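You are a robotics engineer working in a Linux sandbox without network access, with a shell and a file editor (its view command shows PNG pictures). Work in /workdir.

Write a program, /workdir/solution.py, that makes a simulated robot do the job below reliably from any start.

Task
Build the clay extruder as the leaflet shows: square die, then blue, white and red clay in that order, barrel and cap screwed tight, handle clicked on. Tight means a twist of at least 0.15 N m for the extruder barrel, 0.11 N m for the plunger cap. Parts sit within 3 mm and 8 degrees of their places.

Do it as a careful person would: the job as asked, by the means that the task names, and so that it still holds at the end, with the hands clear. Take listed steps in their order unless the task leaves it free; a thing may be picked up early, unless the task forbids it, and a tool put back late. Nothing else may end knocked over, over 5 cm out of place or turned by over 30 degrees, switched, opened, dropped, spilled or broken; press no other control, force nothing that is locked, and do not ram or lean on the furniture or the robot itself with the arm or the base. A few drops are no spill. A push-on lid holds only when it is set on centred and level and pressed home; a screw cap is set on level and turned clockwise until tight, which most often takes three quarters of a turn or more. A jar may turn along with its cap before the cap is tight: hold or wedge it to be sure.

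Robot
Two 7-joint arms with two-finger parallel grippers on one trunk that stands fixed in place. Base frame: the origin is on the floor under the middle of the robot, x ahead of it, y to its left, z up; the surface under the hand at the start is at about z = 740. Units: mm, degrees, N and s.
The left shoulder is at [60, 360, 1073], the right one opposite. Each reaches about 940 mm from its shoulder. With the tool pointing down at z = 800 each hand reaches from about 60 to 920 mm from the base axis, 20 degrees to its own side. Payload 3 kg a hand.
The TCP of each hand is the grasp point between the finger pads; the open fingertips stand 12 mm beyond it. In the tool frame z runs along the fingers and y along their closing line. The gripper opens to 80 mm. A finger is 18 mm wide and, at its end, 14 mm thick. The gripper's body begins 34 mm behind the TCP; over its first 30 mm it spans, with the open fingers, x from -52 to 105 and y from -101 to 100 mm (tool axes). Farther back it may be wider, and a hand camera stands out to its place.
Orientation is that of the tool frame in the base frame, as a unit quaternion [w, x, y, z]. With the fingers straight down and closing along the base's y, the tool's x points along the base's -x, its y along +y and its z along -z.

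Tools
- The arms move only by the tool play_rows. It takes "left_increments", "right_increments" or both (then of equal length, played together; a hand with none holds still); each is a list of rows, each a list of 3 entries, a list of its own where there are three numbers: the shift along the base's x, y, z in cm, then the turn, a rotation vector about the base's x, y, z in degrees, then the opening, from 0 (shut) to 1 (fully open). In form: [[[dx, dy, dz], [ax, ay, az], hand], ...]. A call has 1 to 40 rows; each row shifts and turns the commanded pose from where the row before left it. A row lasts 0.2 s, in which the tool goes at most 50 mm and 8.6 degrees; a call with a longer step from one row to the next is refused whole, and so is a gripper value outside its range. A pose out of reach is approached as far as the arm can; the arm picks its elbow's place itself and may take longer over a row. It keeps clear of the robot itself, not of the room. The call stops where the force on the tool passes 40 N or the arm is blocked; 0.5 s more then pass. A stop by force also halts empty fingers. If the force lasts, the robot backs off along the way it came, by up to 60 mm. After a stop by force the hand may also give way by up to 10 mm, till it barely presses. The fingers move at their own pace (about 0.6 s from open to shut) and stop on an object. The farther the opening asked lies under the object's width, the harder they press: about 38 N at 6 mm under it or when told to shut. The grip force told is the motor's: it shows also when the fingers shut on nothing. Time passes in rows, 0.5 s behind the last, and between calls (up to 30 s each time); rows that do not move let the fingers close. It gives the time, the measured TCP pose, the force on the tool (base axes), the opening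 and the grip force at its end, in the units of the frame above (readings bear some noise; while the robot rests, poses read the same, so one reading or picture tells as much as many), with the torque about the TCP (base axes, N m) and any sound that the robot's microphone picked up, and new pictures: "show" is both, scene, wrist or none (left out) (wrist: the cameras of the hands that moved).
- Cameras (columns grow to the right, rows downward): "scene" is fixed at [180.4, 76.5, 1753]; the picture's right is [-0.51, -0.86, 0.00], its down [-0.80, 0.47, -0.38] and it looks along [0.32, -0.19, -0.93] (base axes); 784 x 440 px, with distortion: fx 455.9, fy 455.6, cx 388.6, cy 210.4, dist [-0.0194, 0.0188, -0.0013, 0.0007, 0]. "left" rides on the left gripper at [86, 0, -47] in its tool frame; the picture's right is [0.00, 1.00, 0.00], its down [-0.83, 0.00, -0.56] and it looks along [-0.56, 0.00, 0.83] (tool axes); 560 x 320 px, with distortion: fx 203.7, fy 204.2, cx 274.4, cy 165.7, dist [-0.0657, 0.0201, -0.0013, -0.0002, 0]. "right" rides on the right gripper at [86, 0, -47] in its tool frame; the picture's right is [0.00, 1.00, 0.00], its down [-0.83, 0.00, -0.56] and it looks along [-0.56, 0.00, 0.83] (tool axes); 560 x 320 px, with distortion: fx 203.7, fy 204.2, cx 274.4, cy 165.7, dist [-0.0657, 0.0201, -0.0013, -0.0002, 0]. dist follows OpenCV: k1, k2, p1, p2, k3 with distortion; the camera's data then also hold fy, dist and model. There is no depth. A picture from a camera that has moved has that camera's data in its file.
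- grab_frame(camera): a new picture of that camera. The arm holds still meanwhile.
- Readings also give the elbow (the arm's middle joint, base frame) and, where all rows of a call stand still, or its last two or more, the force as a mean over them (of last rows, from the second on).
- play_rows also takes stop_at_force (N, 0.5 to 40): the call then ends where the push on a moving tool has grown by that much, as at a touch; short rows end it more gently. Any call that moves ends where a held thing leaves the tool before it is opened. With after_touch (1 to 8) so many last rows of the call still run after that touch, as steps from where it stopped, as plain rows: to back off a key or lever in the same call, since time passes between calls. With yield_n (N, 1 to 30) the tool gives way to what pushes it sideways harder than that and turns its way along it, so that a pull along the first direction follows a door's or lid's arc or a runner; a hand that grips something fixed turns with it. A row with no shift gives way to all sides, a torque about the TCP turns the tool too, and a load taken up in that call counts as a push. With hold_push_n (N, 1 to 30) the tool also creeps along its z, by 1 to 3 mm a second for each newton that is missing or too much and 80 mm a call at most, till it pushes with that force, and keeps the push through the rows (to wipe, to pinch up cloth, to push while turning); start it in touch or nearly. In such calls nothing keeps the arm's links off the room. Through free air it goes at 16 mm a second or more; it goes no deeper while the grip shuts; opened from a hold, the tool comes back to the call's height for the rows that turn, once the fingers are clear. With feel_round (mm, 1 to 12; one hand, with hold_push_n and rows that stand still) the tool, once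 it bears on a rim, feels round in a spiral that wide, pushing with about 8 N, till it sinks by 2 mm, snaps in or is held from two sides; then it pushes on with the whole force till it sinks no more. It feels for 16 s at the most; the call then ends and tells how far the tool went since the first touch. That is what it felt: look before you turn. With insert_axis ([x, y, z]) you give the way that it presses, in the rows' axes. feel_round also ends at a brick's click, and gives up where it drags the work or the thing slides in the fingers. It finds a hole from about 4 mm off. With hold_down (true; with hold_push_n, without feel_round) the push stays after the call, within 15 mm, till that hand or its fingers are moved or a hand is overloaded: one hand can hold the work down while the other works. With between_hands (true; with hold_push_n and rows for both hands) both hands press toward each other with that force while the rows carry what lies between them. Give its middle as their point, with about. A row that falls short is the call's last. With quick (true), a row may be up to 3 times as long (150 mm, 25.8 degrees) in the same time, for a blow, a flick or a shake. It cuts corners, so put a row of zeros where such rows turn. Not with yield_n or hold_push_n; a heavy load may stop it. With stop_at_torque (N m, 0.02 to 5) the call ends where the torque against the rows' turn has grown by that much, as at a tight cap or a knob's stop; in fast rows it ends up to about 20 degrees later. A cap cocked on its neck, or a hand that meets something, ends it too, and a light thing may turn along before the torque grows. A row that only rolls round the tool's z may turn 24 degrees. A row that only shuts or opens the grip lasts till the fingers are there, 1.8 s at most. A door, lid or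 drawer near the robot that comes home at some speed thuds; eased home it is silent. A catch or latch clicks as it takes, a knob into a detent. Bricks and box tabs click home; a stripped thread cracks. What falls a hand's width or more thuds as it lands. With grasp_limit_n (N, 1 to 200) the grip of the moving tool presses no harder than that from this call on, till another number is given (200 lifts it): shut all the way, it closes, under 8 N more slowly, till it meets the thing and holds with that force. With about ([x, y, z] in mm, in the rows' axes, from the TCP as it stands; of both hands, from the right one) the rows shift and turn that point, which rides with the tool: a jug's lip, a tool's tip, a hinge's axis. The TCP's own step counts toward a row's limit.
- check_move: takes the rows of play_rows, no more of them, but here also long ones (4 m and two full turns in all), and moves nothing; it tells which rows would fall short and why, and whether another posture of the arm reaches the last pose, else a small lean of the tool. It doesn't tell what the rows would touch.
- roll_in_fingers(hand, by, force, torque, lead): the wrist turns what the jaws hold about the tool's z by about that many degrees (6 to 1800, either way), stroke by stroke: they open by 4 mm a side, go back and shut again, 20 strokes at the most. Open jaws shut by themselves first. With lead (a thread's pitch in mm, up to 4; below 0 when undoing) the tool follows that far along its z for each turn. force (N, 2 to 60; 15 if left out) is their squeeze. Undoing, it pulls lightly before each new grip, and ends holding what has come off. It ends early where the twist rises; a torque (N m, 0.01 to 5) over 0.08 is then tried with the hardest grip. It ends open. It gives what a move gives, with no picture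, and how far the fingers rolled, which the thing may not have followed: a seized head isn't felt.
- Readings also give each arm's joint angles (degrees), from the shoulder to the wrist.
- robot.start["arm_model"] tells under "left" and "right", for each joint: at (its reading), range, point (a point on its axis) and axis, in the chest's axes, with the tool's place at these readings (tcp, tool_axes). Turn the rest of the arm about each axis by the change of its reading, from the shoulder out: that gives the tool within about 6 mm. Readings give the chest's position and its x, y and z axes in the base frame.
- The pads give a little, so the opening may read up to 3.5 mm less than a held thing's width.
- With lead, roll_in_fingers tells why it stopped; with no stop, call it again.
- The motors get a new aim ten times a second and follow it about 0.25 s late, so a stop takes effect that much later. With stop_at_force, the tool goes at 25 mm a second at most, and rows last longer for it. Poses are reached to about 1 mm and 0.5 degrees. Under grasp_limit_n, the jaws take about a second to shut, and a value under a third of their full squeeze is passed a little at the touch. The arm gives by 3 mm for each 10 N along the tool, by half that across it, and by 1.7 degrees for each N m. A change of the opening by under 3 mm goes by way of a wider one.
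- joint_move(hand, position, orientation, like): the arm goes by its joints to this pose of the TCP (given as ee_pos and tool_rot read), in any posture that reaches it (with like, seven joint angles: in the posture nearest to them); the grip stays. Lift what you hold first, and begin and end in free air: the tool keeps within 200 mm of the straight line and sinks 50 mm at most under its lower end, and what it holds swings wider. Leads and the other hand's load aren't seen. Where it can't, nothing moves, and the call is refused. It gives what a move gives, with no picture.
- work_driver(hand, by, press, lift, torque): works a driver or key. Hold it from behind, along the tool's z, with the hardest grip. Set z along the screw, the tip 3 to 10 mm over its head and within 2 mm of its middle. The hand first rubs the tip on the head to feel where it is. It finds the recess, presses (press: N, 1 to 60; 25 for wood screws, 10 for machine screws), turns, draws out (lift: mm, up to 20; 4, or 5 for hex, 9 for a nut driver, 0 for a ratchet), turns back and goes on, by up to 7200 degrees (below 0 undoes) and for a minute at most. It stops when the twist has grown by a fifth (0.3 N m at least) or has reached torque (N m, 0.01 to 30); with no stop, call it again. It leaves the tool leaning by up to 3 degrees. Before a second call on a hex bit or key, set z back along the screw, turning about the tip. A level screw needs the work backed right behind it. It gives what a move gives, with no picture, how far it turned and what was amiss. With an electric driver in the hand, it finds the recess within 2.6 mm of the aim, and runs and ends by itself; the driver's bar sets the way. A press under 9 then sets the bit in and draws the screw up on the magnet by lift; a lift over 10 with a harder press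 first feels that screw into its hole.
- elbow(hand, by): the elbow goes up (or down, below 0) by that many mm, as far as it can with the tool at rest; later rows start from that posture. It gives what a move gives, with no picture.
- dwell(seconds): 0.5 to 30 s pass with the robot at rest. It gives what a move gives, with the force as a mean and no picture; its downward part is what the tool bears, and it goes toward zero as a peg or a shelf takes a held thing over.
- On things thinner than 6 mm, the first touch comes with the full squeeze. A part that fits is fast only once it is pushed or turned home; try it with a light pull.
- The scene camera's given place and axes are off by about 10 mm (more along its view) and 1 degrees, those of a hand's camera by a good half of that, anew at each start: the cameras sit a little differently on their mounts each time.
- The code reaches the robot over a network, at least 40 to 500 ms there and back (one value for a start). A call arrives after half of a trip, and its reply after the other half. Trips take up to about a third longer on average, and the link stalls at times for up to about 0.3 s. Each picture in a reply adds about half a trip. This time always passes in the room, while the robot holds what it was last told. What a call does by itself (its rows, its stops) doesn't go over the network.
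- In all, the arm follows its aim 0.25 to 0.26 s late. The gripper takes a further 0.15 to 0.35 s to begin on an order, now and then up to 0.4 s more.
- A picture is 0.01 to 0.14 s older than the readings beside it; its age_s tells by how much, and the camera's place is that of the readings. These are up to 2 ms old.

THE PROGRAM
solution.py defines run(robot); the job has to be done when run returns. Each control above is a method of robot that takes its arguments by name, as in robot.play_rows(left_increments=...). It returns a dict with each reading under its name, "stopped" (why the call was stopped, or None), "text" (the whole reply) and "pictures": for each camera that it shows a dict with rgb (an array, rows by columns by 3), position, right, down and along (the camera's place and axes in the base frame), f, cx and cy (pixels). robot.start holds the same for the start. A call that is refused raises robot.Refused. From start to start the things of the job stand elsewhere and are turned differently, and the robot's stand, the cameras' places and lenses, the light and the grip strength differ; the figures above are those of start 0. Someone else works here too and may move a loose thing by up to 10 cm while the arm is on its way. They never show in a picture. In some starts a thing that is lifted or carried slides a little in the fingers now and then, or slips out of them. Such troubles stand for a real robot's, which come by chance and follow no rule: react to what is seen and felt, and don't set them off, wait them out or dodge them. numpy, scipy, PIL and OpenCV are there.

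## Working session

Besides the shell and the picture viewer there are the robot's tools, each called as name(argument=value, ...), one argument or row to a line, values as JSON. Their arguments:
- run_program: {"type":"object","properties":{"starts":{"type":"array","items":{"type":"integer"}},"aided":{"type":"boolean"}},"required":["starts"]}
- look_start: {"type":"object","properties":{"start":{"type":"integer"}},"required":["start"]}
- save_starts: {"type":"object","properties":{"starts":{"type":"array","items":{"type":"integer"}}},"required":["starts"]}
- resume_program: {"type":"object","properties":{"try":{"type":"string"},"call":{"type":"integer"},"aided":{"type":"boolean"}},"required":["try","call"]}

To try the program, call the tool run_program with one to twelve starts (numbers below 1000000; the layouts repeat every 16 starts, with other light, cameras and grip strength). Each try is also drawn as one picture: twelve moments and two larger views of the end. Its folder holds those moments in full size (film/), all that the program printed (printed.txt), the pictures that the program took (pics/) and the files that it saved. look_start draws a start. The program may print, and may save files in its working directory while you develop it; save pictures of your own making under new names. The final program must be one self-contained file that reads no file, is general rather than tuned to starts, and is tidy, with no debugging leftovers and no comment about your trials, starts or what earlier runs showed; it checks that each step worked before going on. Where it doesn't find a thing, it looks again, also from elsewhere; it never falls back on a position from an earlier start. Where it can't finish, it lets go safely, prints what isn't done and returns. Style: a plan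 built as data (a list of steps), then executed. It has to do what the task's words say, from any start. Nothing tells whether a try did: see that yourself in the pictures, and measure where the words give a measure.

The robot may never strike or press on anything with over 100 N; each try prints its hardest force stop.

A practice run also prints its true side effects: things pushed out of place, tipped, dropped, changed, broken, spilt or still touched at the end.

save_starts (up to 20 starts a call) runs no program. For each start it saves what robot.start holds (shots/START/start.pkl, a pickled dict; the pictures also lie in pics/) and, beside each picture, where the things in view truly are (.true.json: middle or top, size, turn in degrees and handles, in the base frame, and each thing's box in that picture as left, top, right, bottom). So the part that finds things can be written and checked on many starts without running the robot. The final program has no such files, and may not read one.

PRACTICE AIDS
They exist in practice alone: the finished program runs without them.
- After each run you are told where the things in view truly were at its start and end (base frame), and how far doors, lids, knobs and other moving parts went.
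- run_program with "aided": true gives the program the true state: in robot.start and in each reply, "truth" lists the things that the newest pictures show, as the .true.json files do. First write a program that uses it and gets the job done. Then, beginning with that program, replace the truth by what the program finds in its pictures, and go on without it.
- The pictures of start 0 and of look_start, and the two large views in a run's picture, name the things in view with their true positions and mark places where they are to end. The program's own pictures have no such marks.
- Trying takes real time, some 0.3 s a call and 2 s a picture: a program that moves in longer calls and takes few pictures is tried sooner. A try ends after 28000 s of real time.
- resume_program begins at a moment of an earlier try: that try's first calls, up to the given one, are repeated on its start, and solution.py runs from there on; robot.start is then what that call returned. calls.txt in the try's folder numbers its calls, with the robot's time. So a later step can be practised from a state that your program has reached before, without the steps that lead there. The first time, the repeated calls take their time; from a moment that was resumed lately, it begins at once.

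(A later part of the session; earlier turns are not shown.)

run_program(
  starts=[172,173,174,175,176,177],
)

```text
start 172: the program ran to its end; ended at 976 s after 510 calls; force stops 0; side effects: none; picture: runs/049_start172/film.png
truly, at the start (base frame, mm): square die middle [456.0, 210.0, 761.0], turned -91.0 degrees; clay slug middle [474.0, -10.0, 750.0], turned 99.0 degrees; clay slug middle [585.0, 28.0, 750.0], turned 69.0 degrees; clay slug middle [647.0, -27.0, 750.0], turned 130.0 degrees; extruder barrel middle [535.0, 122.0, 802.0], turned -91.0 degrees; plunger cap middle [340.0, -248.0, 781.0], turned 89.0 degrees; tee handle middle [620.0, -189.0, 750.0], turned 34.0 degrees; leaf rod middle [525.0, 347.0, 763.0], turned -80.0 degrees; leaf rod middle [525.0, 288.0, 763.0], turned -103.0 degrees; leaf rod middle [600.0, 347.0, 763.0], turned -91.0 degrees; filler rod middle [525.0, 406.0, 763.0], turned -97.0 degrees; filler rod middle [605.0, 406.0, 763.0], turned -90.0 degrees; clay work tile middle [565.0, 405.0, 743.0], turned -90.0 degrees; filler rod middle [525.0, 463.0, 763.0], turned -85.0 degrees; filler rod middle [605.0, 463.0, 763.0], turned -91.0 degrees; small tile middle [525.0, -300.0, 743.0], turned -90.0 degrees
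truly, at the end (base frame, mm): extruder barrel middle [560.0, -80.0, 840.0], turned -104.0 degrees; plunger cap middle [560.0, -80.0, 925.0], turned 87.0 degrees; tee handle middle [560.0, -80.0, 967.0], turned 90.0 degrees; filler rod middle [525.0, 406.0, 763.0], turned -97.0 degrees; leaf rod middle [525.0, 347.0, 763.0], turned -80.0 degrees; filler rod middle [525.0, 463.0, 763.0], turned -85.0 degrees; leaf rod middle [525.0, 288.0, 763.0], turned -103.0 degrees; filler rod middle [525.0, 520.0, 763.0], turned -102.0 degrees; small tile middle [525.0, -300.0, 743.0], turned -90.0 degrees; leaf rod middle [600.0, 347.0, 763.0], turned -91.0 degrees; filler rod middle [605.0, 406.0, 763.0], turned -90.0 degrees; clay work tile middle [565.0, 405.0, 743.0], turned -90.0 degrees; filler rod middle [605.0, 463.0, 763.0], turned -91.0 degrees; filler rod middle [605.0, 520.0, 763.0], turned -93.0 degrees; triangle die middle [455.0, 153.0, 761.0], turned -91.0 degrees; die board middle [495.0, 153.0, 755.0], turned -91.0 degrees

start 173: the program ran to its end; ended at 927 s after 495 calls; force stops 0; side effects: none; picture: runs/049_start173/film.png
truly, at the start (base frame, mm): square die middle [608.0, 196.0, 761.0], turned -91.0 degrees; clay slug middle [506.0, -38.0, 750.0], turned -71.0 degrees; clay slug middle [779.0, -172.0, 750.0], turned -132.0 degrees; clay slug middle [692.0, -145.0, 750.0], turned 128.0 degrees; extruder barrel middle [686.0, 108.0, 802.0], turned -91.0 degrees; plunger cap middle [725.0, -92.0, 781.0], turned 21.0 degrees; tee handle middle [736.0, -292.0, 750.0], turned -30.0 degrees; leaf rod middle [575.0, 338.0, 763.0], turned -103.0 degrees; leaf rod middle [575.0, 397.0, 763.0], turned -80.0 degrees;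 triangle die middle [607.0, 139.0, 761.0], turned -91.0 degrees; leaf rod middle [650.0, 397.0, 763.0], turned -91.0 degrees; die board middle [647.0, 139.0, 755.0], turned -91.0 degrees; round die middle [606.0, 82.0, 761.0], turned -91.0 degrees; filler rod middle [575.0, 456.0, 763.0], turned -97.0 degrees; filler rod middle [655.0, 456.0, 763.0], turned -90.0 degrees; clay work tile middle [615.0, 455.0, 743.0], turned -90.0 degrees
truly, at the end (base frame, mm): clay slug middle [610.0, -29.0, 798.0], turned -66.0 degrees; clay slug middle [609.0, -30.0, 818.0], turned -137.0 degrees; clay slug middle [610.0, -30.0, 838.0], turned 131.0 degrees; extruder barrel middle [610.0, -30.0, 840.0], turned -112.0 degrees; plunger cap middle [610.0, -30.0, 925.0], turned 0.0 degrees; tee handle middle [610.0, -30.0, 967.0], turned -90.0 degrees; leaf rod middle [575.0, 397.0, 763.0], turned -80.0 degrees; leaf rod middle [575.0, 338.0, 763.0], turned -103.0 degrees; filler rod middle [575.0, 456.0, 763.0], turned -97.0 degrees; filler rod middle [575.0, 513.0, 763.0], turned -85.0 degrees; leaf rod middle [650.0, 397.0, 763.0], turned -91.0 degrees; small tile middle [575.0, -250.0, 743.0], turned -90.0 degrees; clay work tile middle [615.0, 455.0, 743.0], turned -90.0 degrees; filler rod middle [575.0, 570.0, 763.0], turned -102.0 degrees; filler rod middle [655.0, 456.0, 763.0], turned -90.0 degrees; filler rod middle [655.0, 513.0, 763.0], turned -91.0 degrees

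start 174: the program ran to its end; ended at 996 s after 545 calls; force stops 0; side effects: none; picture: runs/049_start174/film.png
truly, at the start (base frame, mm): square die middle [560.0, 221.0, 761.0], turned -95.0 degrees; clay slug middle [813.0, -39.0, 750.0], turned -21.0 degrees; clay slug middle [718.0, -403.0, 750.0], turned -7.0 degrees; clay slug middle [662.0, -126.0, 750.0], turned 91.0 degrees; extruder barrel middle [632.0, 128.0, 802.0], turned -95.0 degrees; plunger cap middle [808.0, -144.0, 781.0], turned 153.0 degrees; tee handle middle [813.0, -244.0, 750.0], turned 73.0 degrees; small tile middle [675.0, -250.0, 743.0], turned -90.0 degrees; triangle die middle [555.0, 164.0, 761.0], turned -95.0 degrees; round die middle [550.0, 108.0, 761.0], turned -95.0 degrees; die board middle [595.0, 161.0, 755.0], turned -95.0 degrees; leaf rod middle [675.0, 338.0, 763.0], turned -103.0 degrees; leaf rod middle [675.0, 397.0, 763.0], turned -80.0 degrees; leaf rod middle [750.0, 397.0, 763.0], turned -91.0 degrees; filler rod middle [675.0, 456.0, 763.0], turned -97.0 degrees
truly, at the end (base frame, mm): square die middle [710.0, -30.0, 785.0], turned -92.0 degrees; clay slug middle [710.0, -30.0, 798.0], turned -46.0 degrees; clay slug middle [710.0, -30.0, 818.0], turned -6.0 degrees; clay slug middle [710.0, -30.0, 838.0], turned 80.0 degrees; extruder barrel middle [710.0, -30.0, 840.0], turned -105.0 degrees; plunger cap middle [710.0, -30.0, 925.0], turned 146.0 degrees; tee handle middle [710.0, -30.0, 967.0], turned 89.0 degrees; leaf rod middle [675.0, 397.0, 763.0], turned -80.0 degrees; leaf rod middle [675.0, 338.0, 763.0], turned -103.0 degrees; triangle die middle [555.0, 164.0, 761.0], turned -95.0 degrees; filler rod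 middle [675.0, 456.0, 763.0], turned -97.0 degrees; filler rod middle [675.0, 513.0, 763.0], turned -85.0 degrees; die board middle [595.0, 161.0, 755.0], turned -95.0 degrees; round die middle [550.0, 108.0, 761.0], turned -95.0 degrees

start 175: the program ran to its end; ended at 1001 s after 541 calls; force stops 0; side effects: none; picture: runs/049_start175/film.png
truly, at the start (base frame, mm): square die middle [416.0, 197.0, 761.0], turned -97.0 degrees; clay slug middle [461.0, -457.0, 750.0], turned -116.0 degrees; clay slug middle [544.0, -198.0, 750.0], turned 44.0 degrees; clay slug middle [479.0, -287.0, 756.0], turned 91.0 degrees; extruder barrel middle [484.0, 101.0, 802.0], turned -97.0 degrees; plunger cap middle [434.0, -19.0, 781.0], turned 109.0 degrees; tee handle middle [606.0, -174.0, 750.0], turned 84.0 degrees; leaf rod middle [600.0, 347.0, 763.0], turned -91.0 degrees; leaf rod middle [525.0, 288.0, 763.0], turned -103.0 degrees; leaf rod middle [525.0, 347.0, 763.0], turned -80.0 degrees; filler rod middle [605.0, 406.0, 763.0], turned -90.0 degrees; filler rod middle [525.0, 406.0, 763.0], turned -97.0 degrees; clay work tile middle [565.0, 405.0, 743.0], turned -90.0 degrees; filler rod middle [605.0, 463.0, 763.0], turned -91.0 degrees; filler rod middle [525.0, 463.0, 763.0], turned -85.0 degrees; filler rod middle [605.0, 520.0, 763.0], turned -93.0 degrees
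truly, at the end (base frame, mm): square die middle [560.0, -80.0, 785.0], turned -90.0 degrees; clay slug middle [561.0, -79.0, 818.0], turned 45.0 degrees; extruder barrel middle [560.0, -80.0, 840.0], turned -116.0 degrees; plunger cap middle [560.0, -80.0, 925.0], turned 103.0 degrees; tee handle middle [560.0, -80.0, 967.0], turned -90.0 degrees; filler rod middle [525.0, 406.0, 763.0], turned -97.0 degrees; leaf rod middle [525.0, 347.0, 763.0], turned -80.0 degrees; filler rod middle [525.0, 463.0, 763.0], turned -85.0 degrees; leaf rod middle [525.0, 288.0, 763.0], turned -103.0 degrees; filler rod middle [525.0, 520.0, 763.0], turned -102.0 degrees; small tile middle [419.0, -244.0, 743.0], turned -54.0 degrees; leaf rod middle [600.0, 347.0, 763.0], turned -91.0 degrees; filler rod middle [605.0, 406.0, 763.0], turned -90.0 degrees; clay work tile middle [565.0, 405.0, 743.0], turned -90.0 degrees; filler rod middle [605.0, 463.0, 763.0], turned -91.0 degrees; filler rod middle [605.0, 520.0, 763.0], turned -93.0 degrees

start 176: the program ran to its end; ended at 932 s after 475 calls; force stops 0; side effects: none; picture: runs/049_start176/film.png
truly, at the start (base frame, mm): square die middle [506.0, 205.0, 761.0], turned -90.0 degrees; clay slug middle [552.0, 22.0, 750.0], turned -46.0 degrees; clay slug middle [671.0, -256.0, 750.0], turned -151.0 degrees; clay slug middle [395.0, -43.0, 750.0], turned -132.0 degrees; extruder barrel middle [586.0, 119.0, 802.0], turned -90.0 degrees; plunger cap middle [612.0, -238.0, 781.0], turned -78.0 degrees; tee handle middle [416.0, -228.0, 750.0], turned -84.0 degrees; small tile middle [525.0, -300.0, 743.0], turned -90.0 degrees; die board middle [546.0, 149.0, 755.0], turned -90.0 degrees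; triangle die middle [506.0, 148.0, 761.0], turned -90.0 degrees; round die middle [506.0, 91.0, 761.0], turned -90.0 degrees; leaf rod middle [525.0, 288.0, 763.0], turned -103.0 degrees; leaf rod middle [600.0, 347.0, 763.0], turned -91.0 degrees; leaf rod middle [525.0, 347.0, 763.0], turned -80.0 degrees; filler rod middle [605.0, 406.0, 763.0], turned -90.0 degrees; filler rod middle [525.0, 406.0, 763.0], turned -97.0 degrees
truly, at the end (base frame, mm): square die middle [560.0, -80.0, 785.0], turned -90.0 degrees; clay slug middle [560.0, -80.0, 798.0], turned -52.0 degrees; clay slug middle [561.0, -80.0, 818.0], turned -162.0 degrees; clay slug middle [560.0, -79.0, 838.0], turned -130.0 degrees; extruder barrel middle [560.0, -80.0, 840.0], turned -105.0 degrees; plunger cap middle [560.0, -80.0, 925.0], turned -90.0 degrees; tee handle middle [560.0, -80.0, 967.0], turned -90.0 degrees; filler rod middle [525.0, 406.0, 763.0], turned -97.0 degrees; leaf rod middle [525.0, 347.0, 763.0], turned -80.0 degrees; filler rod middle [525.0, 463.0, 763.0], turned -85.0 degrees; leaf rod middle [525.0, 288.0, 763.0], turned -103.0 degrees; filler rod middle [525.0, 520.0, 763.0], turned -102.0 degrees; small tile middle [525.0, -300.0, 743.0], turned -90.0 degrees; leaf rod middle [600.0, 347.0, 763.0], turned -91.0 degrees; filler rod middle [605.0, 406.0, 763.0], turned -90.0 degrees; clay work tile middle [565.0, 405.0, 743.0], turned -90.0 degrees

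start 177: the program ran to its end; ended at 954 s after 503 calls; force stops 0; side effects: none; picture: runs/049_start177/film.png
truly, at the start (base frame, mm): square die middle [571.0, 251.0, 761.0], turned -89.0 degrees; clay slug middle [553.0, -64.0, 753.0], turned -156.0 degrees; clay slug middle [717.0, -77.0, 750.0], turned -53.0 degrees; clay slug middle [641.0, -130.0, 750.0], turned -26.0 degrees; extruder barrel middle [653.0, 166.0, 802.0], turned -89.0 degrees; plunger cap middle [569.0, 69.0, 781.0], turned -80.0 degrees; tee handle middle [677.0, -283.0, 750.0], turned 167.0 degrees; triangle die middle [573.0, 194.0, 761.0], turned -89.0 degrees; small tile middle [575.0, -250.0, 743.0], turned -90.0 degrees; leaf rod middle [575.0, 338.0, 763.0], turned -103.0 degrees; round die middle [574.0, 137.0, 761.0], turned -89.0 degrees; die board middle [613.0, 195.0, 755.0], turned -89.0 degrees; leaf rod middle [575.0, 397.0, 763.0], turned -80.0 degrees; leaf rod middle [650.0, 397.0, 763.0], turned -91.0 degrees; filler rod middle [575.0, 456.0, 763.0], turned -97.0 degrees; filler rod middle [655.0, 456.0, 763.0], turned -90.0 degrees
truly, at the end (base frame, mm): extruder barrel middle [610.0, -30.0, 840.0], turned -102.0 degrees; plunger cap middle [610.0, -30.0, 925.0], turned -73.0 degrees; tee handle middle [610.0, -30.0, 967.0], turned 90.0 degrees; leaf rod middle [575.0, 397.0, 763.0], turned -80.0 degrees; leaf rod middle [575.0, 338.0, 763.0], turned -103.0 degrees; filler rod middle [575.0, 456.0, 763.0], turned -97.0 degrees; filler rod middle [575.0, 513.0, 763.0], turned -85.0 degrees; leaf rod middle [650.0, 397.0, 763.0], turned -91.0 degrees; small tile middle [575.0, -250.0, 743.0], turned -90.0 degrees; clay work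 tile middle [615.0, 455.0, 743.0], turned -90.0 degrees; filler rod middle [575.0, 570.0, 763.0], turned -102.0 degrees; filler rod middle [655.0, 456.0, 763.0], turned -90.0 degrees; triangle die middle [573.0, 194.0, 761.0], turned -89.0 degrees; filler rod middle [655.0, 513.0, 763.0], turned -91.0 degrees; die board middle [613.0, 195.0, 755.0], turned -89.0 degrees; round die middle [574.0, 137.0, 761.0], turned -89.0 degrees
```

```bash
cd /workdir; for s in 172 173 174 175 176 177; do echo "== $s"; cat runs/049_start$s/printed.txt; done
python3 - <<'E'
import glob
from PIL import Image, ImageDraw
runs=sorted(glob.glob('runs/048_start*'))+sorted(glob.glob('runs/049_start*'))
ims=[]
for r in runs:
    f=sorted(glob.glob(r+'/film/11_*.png'))[0]
    im=Image.open(f).convert('RGB')
    ims.append((r,im))
print(ims[0][1].size)
w,h=480,270
M=Image.new('RGB',(4*w,4*h))
for i,(r,im) in enumerate(ims):
    t=im.resize((w,h),Image.LANCZOS)
    ImageDraw.Draw(t).text((4,4),r[-3:],fill=(255,255,0))
    M.paste(t,((i%4)*w,(i//4)*h))
M.save('dev/ends_048_049.png')
E
cmp solution.py runs/049_start177/solution.py && echo same
```

```text
== 172
== 173
== 174
== 175
== 176
== 177
(640, 400)
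same
```

View /workdir/dev/ends_048_049.png

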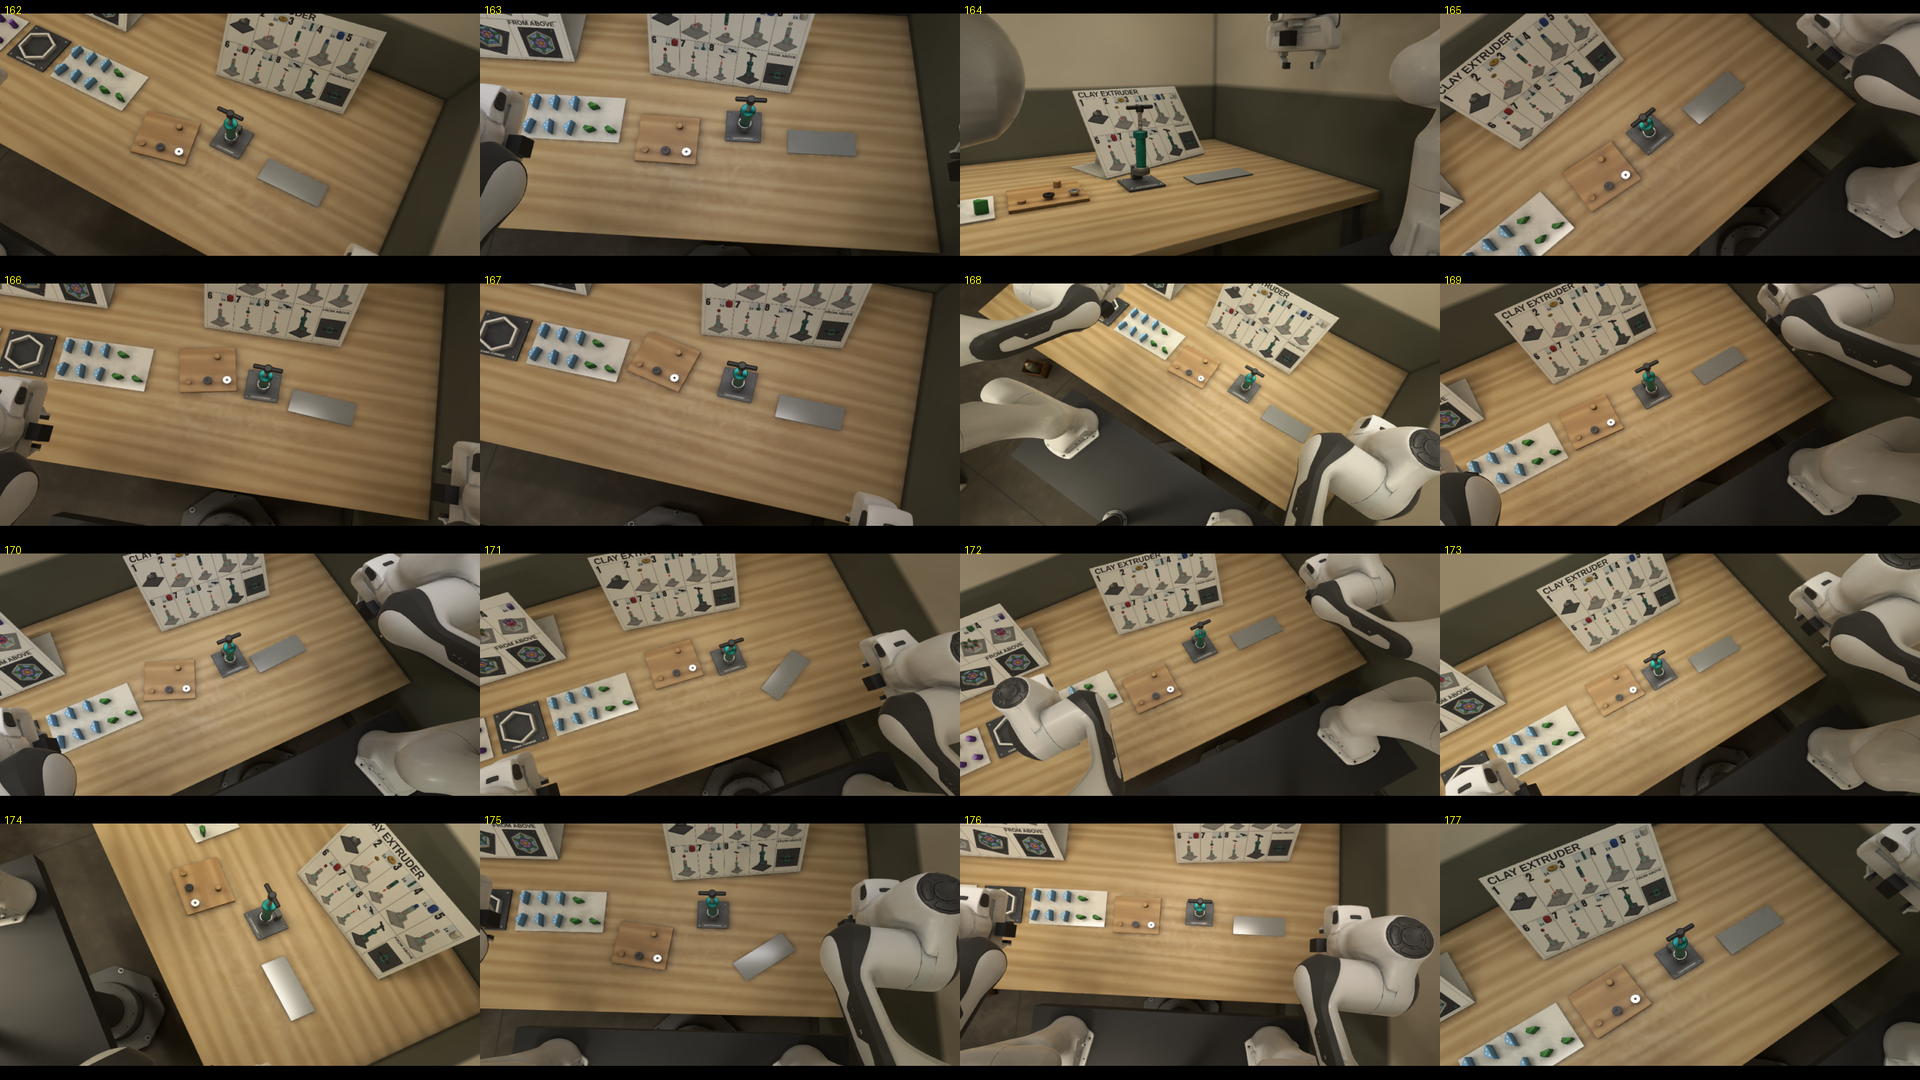

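```bash
cd /workdir && sed -n 1,420p solution.py
```

```text
"""Builds the clay extruder: square die, barrel, blue, white and red clay, cap, handle.

Lengths are in mm, angles in degrees. A pose is a 4 x 4 matrix; a part's own frame has its
origin in the middle of its foot and z along its axis.
"""
from collections.abc import Callable
from contextlib import suppress
from dataclasses import dataclass
from functools import partial
from itertools import product

import cv2
import numpy as np
from numpy.linalg import inv, norm
from scipy.optimize import least_squares
from scipy.spatial import ConvexHull, cKDTree
from scipy.spatial.transform import Rotation

# ---------------------------------------------------------------------------- geometry

X, Y, Z = np.eye(3)
DOWN = np.diag([-1.0, 1.0, -1.0, 1.0])


class Failed(Exception):
    """A step did not work and may be tried again."""


class NoWay(Failed):
    """No free way leads to a pose."""


def pose(shift=(0, 0, 0), turn=(0, 0, 0)):
    result = np.eye(4)
    result[:3, :3] = cv2.Rodrigues(np.radians(np.asarray(turn, float)))[0]
    result[:3, 3] = shift
    return result


def spin(angle):
    return pose(turn=angle * Z)


def raised(place, height):
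    return pose(height * Z) @ place


def facing(yaw, pitch=0):
    """The tool pointing down, its camera on the side of -x at yaw 0, and pitched camera down."""
    return spin(yaw) @ pose(turn=-pitch * Y) @ DOWN


def apply(place, points):
    return np.asarray(points, float) @ place[:3, :3].T + place[:3, 3]


def nudged(place, shift=(0, 0, 0), turn=(0, 0, 0), pivot=(0, 0, 0)):
    """The pose turned about one of its own points and shifted, both in the outer axes."""
    middle = apply(place, pivot)
    return pose(middle + shift, turn) @ pose(-middle) @ place


def turn_between(start, end):
    return Rotation.from_matrix(end[:3, :3] @ start[:3, :3].T).as_rotvec(degrees=True)


def swing(start, end):
    """The shortest turn that takes one unit vector to another."""
    axis = np.cross(start, end)
    return axis / max(norm(axis), 1e-9) * np.degrees(np.arctan2(norm(axis), start @ end))


def tilt(place):
    return np.degrees(np.arccos(np.clip(place[2, 2], -1, 1)))


def unit(vector):
    return vector / norm(vector)


def bearing(vector):
    return np.degrees(np.arctan2(vector[1], vector[0]))


def wrapped(angle, period=360):
    return (angle + period / 2) % period - period / 2


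def ramp(value, zero, one):
    return np.clip((value - zero) / (one - zero), 0, 1)


def circle(radius, height, count=48):
    angles = np.arange(count) * 2 * np.pi / count
    return np.c_[radius * np.cos(angles), radius * np.sin(angles), np.full(count, float(height))]


def lattice(xs, ys, zs, pitch=1e9):
    """Points on a box's faces, at most a pitch apart."""
    axes = [np.linspace(a, b, int(np.ceil(abs(b - a) / pitch)) + 1) for a, b in (xs, ys, zs)]
    points = np.array(list(product(*axes)))
    return points[((points == points.min(0)) | (points == points.max(0))).any(1)]


class Piece:
    """A convex piece of a thing. A flat one is a mere mark: it has edges and hides nothing."""

    def __init__(self, corners, colour=None):
        self.corners, self.colour = corners, colour
        self.flat = np.linalg.matrix_rank(corners - corners[0], 1e-6) < 3
        if not self.flat:
            self.planes = np.unique(ConvexHull(corners).equations.round(6), axis=0)

    def holds(self, points):
        return (points @ self.planes[:, :3].T + self.planes[:, 3] <= 0).all(-1)

    def cuts(self, eye, points, margin=0.0, until=1.0):
        """Which of the lines of sight from the eye to the points pass through the piece."""
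        rate = (points - eye) @ self.planes[:, :3].T
        reached = (margin - self.planes[:, :3] @ eye - self.planes[:, 3]) / np.where(rate == 0, 1e-9, rate)
        enters = np.where(rate < 0, reached, 0).max(1)
        return enters < np.minimum(np.where(rate >= 0, reached, np.inf).min(1), until)


def cylinder(radius, foot, top, colour=None, bevel=0.0, place=np.eye(4)):
    rings = [(radius - bevel, foot), (radius, foot + bevel), (radius, top - bevel), (radius - bevel, top)]
    return Piece(apply(place, np.vstack([circle(*ring) for ring in sorted(set(rings))])), colour)


def block(xs, ys, zs, colour=None):
    return Piece(lattice(xs, ys, zs), colour)


def disc(radius, height, colour=None):
    return Piece(circle(radius, height), colour)


def finger(opening, sign):
    """The pad and the shank of one finger, in the tool's frame."""
    def across(near, far):
        return sign * (opening / 2 + near), sign * (opening / 2 + far)
    shank = np.vstack([lattice((-9, 9), across(3, 16), (-6, -6)), lattice((-11, 11), across(8, 30), (-45, -25))])
    return [block((-9, 9), across(0, 14), (-6, 12)), Piece(shank)]


# ---------------------------------------------------------------------------- the things

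LYING = pose(turn=90 * Y)
FLIPPED = pose(turn=179.9 * X)
YAW_STEP = 15
YAWS = np.arange(0, 360, YAW_STEP)


@dataclass(frozen=True, eq=False)
class Grip:
    """A way to hold a part. The hand may turn to the rolls about the z of the pads' frame, and pitch."""
    pads: np.ndarray       # the frame of the pads' middle in the part's
    width: float
    rolls: tuple = tuple(YAWS)
    max_pitch: float = 45
    cost: float = 0
    slack: float = 3       # by how much the width may differ

    def tool(self, roll, pitch):
        return self.pads @ facing(roll, pitch) @ pose(-3 * Z)


@dataclass(frozen=True, eq=False)
class Part:
    name: str
    length: float
    pieces: list
    stances: list          # how it may rest, lying last: (pose over the table, yaw after which it looks the same)
    grips: list
    period: float = 0      # yaw after which it looks the same; 0 for a round part
    two_ended: bool = False
    squeeze: float = 200

    @property
    def solid(self):
        return [piece for piece in self.pieces if not piece.flat]

    @property
    def corners(self):
        return np.vstack([piece.corners for piece in self.solid])

    @property
    def middle(self):
        return self.length / 2 * Z


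def slug(colour):
    as_it_lies = Grip(pose((-3, 0, 10), -90 * Y), 19.5, (0, 90, 180, 270), 30)
    askew = Grip(as_it_lies.pads, 23, tuple(YAWS[YAWS % 90 > 0]), 30, cost=5, slack=6)
    return Part(colour + ' clay', 20, [cylinder(9.4, 0, 19.7, colour, 1.4), disc(9.45, 1.4), disc(9.45, 18.3)],
                [(pose(), 0), (pose(6 * Z), 0), (pose((-10, 0, 9.5)) @ LYING, 180)],
                [Grip(pose(18 * Z), 19), Grip(pose(22 * Z), 19, max_pitch=52.5, cost=3), as_it_lies, askew],
                two_ended=True, squeeze=25)


SQUARE_HOLE = block((-3.7, 3.7), (-3.7, 3.7), (5.6, 5.6))
DIE = Part('square die', 6, [cylinder(12.4, 0, 5.6, 'brass', 0.2), disc(12.3, 5.6), SQUARE_HOLE],
           [(pose(18 * Z), 0), (pose(), 0)],
           [Grip(pose(8.5 * Z), 25, max_pitch=30), Grip(pose(11 * Z), 25, max_pitch=30, cost=1)],
           period=90, two_ended=True)
BARREL = Part('barrel', 105, [cylinder(12.8, 0, 104.7, 'green', 0.5)],
              [(pose(10 * Z), 0), (pose((-52, 0, 13)) @ LYING, 180)],
              [Grip(pose(93 * Z), 26, max_pitch=90), Grip(pose(12 * Z) @ FLIPPED, 26, max_pitch=60)])
BLUE, WHITE, RED = slug('blue'), slug('white'), slug('red')
CAP = Part('cap', 83, [cylinder(17.9, 0, 18.6, 'teal', 1), cylinder(5.4, 18.6, 69.6, 'steel'),
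                       cylinder(7.8, 69.6, 73.8, 'steel'), cylinder(3.4, 73.8, 82, 'steel')],
           [(pose(), 0), (pose((-10, 0, 19), 99 * Y), 360)], [Grip(pose(54 * Z), 10.5, max_pitch=97.5)])
HANDLE = Part('handle', 20,
              [cylinder(9.7, 0, 19.2, 'black', 1), cylinder(5.6, -34.6, 34.6, 'black', 2, pose(13.6 * Z) @ LYING)],
              [(pose(), 180)],
              [Grip(pose(15 * Z), 20, (0, 180), 15), Grip(pose(15 * Z), 20, (15, 165, 195, 345), 15, cost=2),
               Grip(pose(17 * Z), 70, (90, 270), cost=2.5)], period=180)
PARTS = [DIE, BARREL, BLUE, WHITE, RED, CAP, HANDLE]

# The stand's frame lies on the table under its cup, with x toward the post.
PLATE = block((-44.6, 54.6), (-49.6, 49.6), (1, 6.4), 'dark')
RIM_HEIGHT = 56.0
PLATE_AND_RIM = [PLATE, disc(17.45, RIM_HEIGHT), disc(14.84, RIM_HEIGHT)]
STAND_BODY = [cylinder(22, 33, 47), cylinder(17.4, 47, RIM_HEIGHT - 0.2), block((22, 46), (-13, 13), (6, 53))]

TILE = [block((-37.5, 37.5), (-95, 95), (0, 6))]
BOARD_PEGS = {DIE: np.array([-40, 57, 18]), BARREL: np.array([40, -30, 10])}
BOARD = [block((-75, 75), (-85, 85), (0, 10)), cylinder(10, 10, 30, place=pose((40, -30, 0))),
         *[cylinder(radius, 10, top, place=pose((-40, y, 0)))
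           for y, radius, top in ((57, 6, 18), (0, 13, 24), (-57, 13, 24))]]
LEAFLET = [Piece(np.array([(0.58 * up, side, up) for up in (1.0, 265.0) for side in (-210, 210)]))]
GROUNDS = np.array([0, 6, 10, 18])  # heights of the table, the tile or plate, the board and its pegs


# ---------------------------------------------------------------------------- seeing

def neutral(a, b):
    return ramp(a, -0.48, -0.36) * ramp(a, 0.06, -0.03) * ramp(b, 0.06, 0.16) * ramp(b, 0.65, 0.5)


# How well a pixel fits a colour, from its log lightness, red/green and blue/green against the wood's.
COLOURS = {
    'wood': lambda l, a, b: ramp(abs(a - 0.02), 0.22, 0.13) * ramp(b, 0.2, 0.11) * ramp(b, -0.4, -0.25),
    'blue': lambda l, a, b: ramp(b, 0.45, 0.7) * ramp(a, -0.1, -0.3) * ramp(a + b, -0.05, 0.12),
    'red': lambda l, a, b: ramp(a, 0.3, 0.6),
    'teal': lambda l, a, b: ramp(a, -0.4, -0.75) * ramp(b, 0.02, 0.14) * ramp(b, 0.65, 0.45),
    'green': lambda l, a, b: ramp(a, -0.3, -0.65) * ramp(b, 0.24, 0.1) * ramp(b, -0.4, -0.22),
    'brass': lambda l, a, b: ramp(b, -0.14, -0.36) * ramp(a, -0.3, -0.15) * ramp(a, 0.45, 0.3),
    'white': lambda l, a, b: neutral(a, b) * ramp(l, -0.6, 0.5),
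    'black': lambda l, a, b: neutral(a, np.maximum(b, 0.16)) * ramp(l, -0.35, -0.8),
    'dark': lambda l, a, b: neutral(a, b) * ramp(l, 0.1, -0.2),
    'steel': lambda l, a, b: neutral(a, b),
    'paper': lambda l, a, b: neutral(a, b) * ramp(l, -0.6, -0.3),
}


class View:
    """One picture of a hand's camera, undistorted.

    fix, shared by all pictures of that camera, corrects its given place (3), axes (3),
    focal length in percent (1) and centre (2).
    """

    def __init__(self, picture, tool, opening, fix):
        self.tool, self.fix = tool, fix
        self.given = np.eye(4)
        self.given[:3] = np.transpose([picture[key] for key in ('right', 'down', 'along', 'position')])
        self.focal = np.array([picture['f'], picture.get('fy', picture['f'])])
        self.centre = np.array([picture['cx'], picture['cy']])
        lens = np.array([[self.focal[0], 0, self.centre[0]], [0, self.focal[1], self.centre[1]], [0, 0, 1]])
        rgb = np.asarray(picture['rgb'], np.float32)
        self.size = rgb.shape[1::-1]
        source = cv2.initUndistortRectifyMap(lens, np.asarray(picture['dist'], float), None, lens,
                                             self.size, cv2.CV_32FC1)
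        self.rgb = cv2.remap(rgb, *source, cv2.INTER_LANCZOS4, borderMode=cv2.BORDER_REPLICATE).clip(0, 255)
        self.lab = cv2.GaussianBlur(cv2.cvtColor(self.rgb / 255, cv2.COLOR_RGB2Lab), (0, 0), 0.6)
        self.fingers = finger(opening + 1, 1) + finger(opening + 1, -1)
        self.free = np.zeros(rgb.shape[:2], np.float32)
        self.free[2:-2, 2:-2] = 1
        for piece in self.fingers:
            corners = cv2.convexHull(self.project(apply(tool, piece.corners)).round().astype(np.int32))
            cv2.fillConvexPoly(self.free, corners, 0)
            cv2.polylines(self.free, [corners], True, 0, 9)
        r, g, b = np.moveaxis(np.log(cv2.GaussianBlur(self.rgb, (0, 0), 0.8) + 6), -1, 0)
        tones = np.stack([(r + g + b) / 3, r - g, b - g], -1)
        wood = (abs(tones[..., 1] - 0.22) < 0.2) & (abs(tones[..., 2] + 0.48) < 0.24)
        self.tones = tones - np.median(tones[wood] if wood.sum() > 500 else tones.reshape(-1, 3), axis=0)

    def frame(self, fix=None):
        fix = self.fix if fix is None else fix
        return self.given @ pose(fix[:3], fix[3:6])

    @property
    def eye(self):
        return self.frame()[:3, 3]

    def matrix(self, fix=None):
        fix = self.fix if fix is None else fix
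        lens = np.eye(3)
        lens[[0, 1], [0, 1]] = self.focal * (1 + fix[6] / 100)
        lens[:2, 2] = self.centre + fix[7:9]
        return lens @ inv(self.frame(fix))[:3]

    def project(self, points, fix=None):
        matrix = self.matrix(fix)
        scaled = points @ matrix[:, :3].T + matrix[:, 3]
        return scaled[..., :2] / np.maximum(scaled[..., 2:], 1.0)

    def inside(self, pixels, border=4):
        return ((pixels > border) & (pixels < np.subtract(self.size, border + 1))).all(-1)

    def likeness(self, colour):
        return COLOURS[colour](*np.moveaxis(self.tones, -1, 0)).astype(np.float32)


def sample(image, pixels):
    pixels = np.atleast_2d(pixels).astype(np.float32)
    shaped = pixels if pixels.ndim == 3 else pixels[None]
    values = cv2.remap(image, shaped[..., 0], shaped[..., 1], cv2.INTER_CUBIC, borderMode=cv2.BORDER_REPLICATE)
    return values if pixels.ndim == 3 else values[0]


class Chart:
    """A square grid over the table; its arrays are indexed by y, then x."""

    def __init__(self, low, high, pitch):
        self.low, self.pitch = np.array(low, float), pitch
        self.size = tuple(int(n) for n in np.ceil((np.array(high) - self.low) / pitch))

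    def cells(self, points):
        return np.rint((points[..., :2] - self.low) / self.pitch).astype(np.int32)

    def point(self, column, row):
        return self.low + self.pitch * np.array([column, row])

    def read(self, array, points):
        cells = self.cells(points)
        return array[cells[..., 1].clip(0, self.size[1] - 1), cells[..., 0].clip(0, self.size[0] - 1)]

    def layer(self, views, images, height):
        """The mean of what the views show on a level plane, and how much of it they see."""
        plane = np.array([[self.pitch, 0, self.low[0]], [0, self.pitch, self.low[1]], [0, 0, height], [0, 0, 1]])
        columns, rows = np.arange(self.size[0])[None], np.arange(self.size[1])[:, None]
        total = np.zeros(self.size[::-1] + (2,), np.float32)
        for view, image in zip(views, images):
            warp = view.matrix() @ plane
            seen = cv2.warpPerspective(np.dstack([image * view.free, view.free]), warp, self.size,
                                       flags=cv2.INTER_LINEAR | cv2.WARP_INVERSE_MAP)
            depth = warp[2, 0] * columns + warp[2, 1] * rows + warp[2, 2]
            x, y, z = view.eye - (*self.low, height)
            squared = (columns * self.pitch - x) ** 2 + (rows * self.pitch - y) ** 2 + z * z
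            total += seen * ((depth > 20) * np.minimum(300 ** 2 / squared, 1.0))[..., None].astype(np.float32)
        return total[..., 0] / (total[..., 1] + 0.02), total[..., 1]


def matches(views, chart, template, yaws, count, spacing=20):
    """Best (score, x, y, yaw) of a template: a list of (colour, weight, points on one level)."""
    layers = {}
    for colour, _, points in template:
        if (colour, points[0, 2]) not in layers:
            images = [view.likeness(colour) for view in views]
            layers[colour, points[0, 2]] = chart.layer(views, images, points[0, 2])[0]
    half = int(max(norm(points[:, :2], axis=1).max() for _, _, points in template) / chart.pitch) + 2
    scores = []
    for yaw in yaws:
        kernels = {key: np.zeros((2 * half + 1,) * 2, np.float32) for key in layers}
        for colour, weight, points in template:
            cells = np.rint(apply(spin(yaw), points) / chart.pitch).astype(int) + half
            np.add.at(kernels[colour, points[0, 2]], (cells[:, 1], cells[:, 0]), weight / len(points))
        scores.append(sum(cv2.filter2D(layers[key], -1, kernels[key], borderType=cv2.BORDER_CONSTANT)
                          for key in layers))
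    best, which, found = np.max(scores, 0), np.argmax(scores, 0), []
    for _ in range(count):
        _, score, _, (column, row) = cv2.minMaxLoc(best)
        found.append((score, *chart.point(column, row), yaws[which[row, column]]))
        cv2.circle(best, (column, row), int(spacing / chart.pitch), -9, -1)
    return found


def outline(pieces, place, view, blockers=()):
    """A thing's visible edges: points in its own frame, outward normals in the picture, piece numbers.

    blockers are (pieces, pose) of whatever else may stand in the way.
    """
    eye, found = apply(inv(place), view.eye), []
    for number, piece in enumerate(pieces):
        pixels = view.project(apply(place, piece.corners))
        if abs(pixels).max() > 3000:
            continue
        order = cv2.convexHull(pixels.astype(np.float32), returnPoints=False)[:, 0]
        order = np.r_[order, order[0]]
        sides = np.diff(pixels[order], axis=0)
        lengths = np.r_[0, np.cumsum(norm(sides, axis=1))]
        count = int(np.clip(lengths[-1] / 1.5, 16, 120))
        along = (np.arange(count) + 0.5) * lengths[-1] / count
        points = np.transpose([np.interp(along, lengths, piece.corners[order, k]) for k in range(3)])
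        normals = sides[np.searchsorted(lengths, along) - 1] @ [[0, -1], [1, 0]]
        normals /= norm(normals, axis=1)[:, None] + 1e-9
        spots = view.project(apply(place, points))
        normals *= np.sign(((spots - pixels.mean(0)) * normals).sum())
        keep = view.inside(spots)
        for other in pieces:
            if other is not piece and not other.flat:
                blends = not piece.flat and piece.colour is not None and other.colour == piece.colour
                keep &= ~other.cuts(eye, points, -0.3, 9 if blends else 1)
        for others, where in [(view.fingers, view.tool), *blockers]:
            back = inv(where)
            for other in others:
                if not other.flat:
                    keep &= ~other.cuts(apply(back, view.eye), apply(back @ place, points), 0.5)
        found.append((points[keep], normals[keep], np.full(keep.sum(), number)))
    if not found:
        return np.zeros((0, 3)), np.zeros((0, 2)), np.zeros(0, int)
    return tuple(np.concatenate(column) for column in zip(*found))


def nearest_edges(view, pixels, normals, reach):
    """How far along each normal the clearest edge lies, and whether there is one."""
    steps = np.arange(-reach - 0.75, reach + 0.76, 0.25)
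    profile = sample(view.lab, pixels[:, None] + steps[:, None] * normals[:, None])
```

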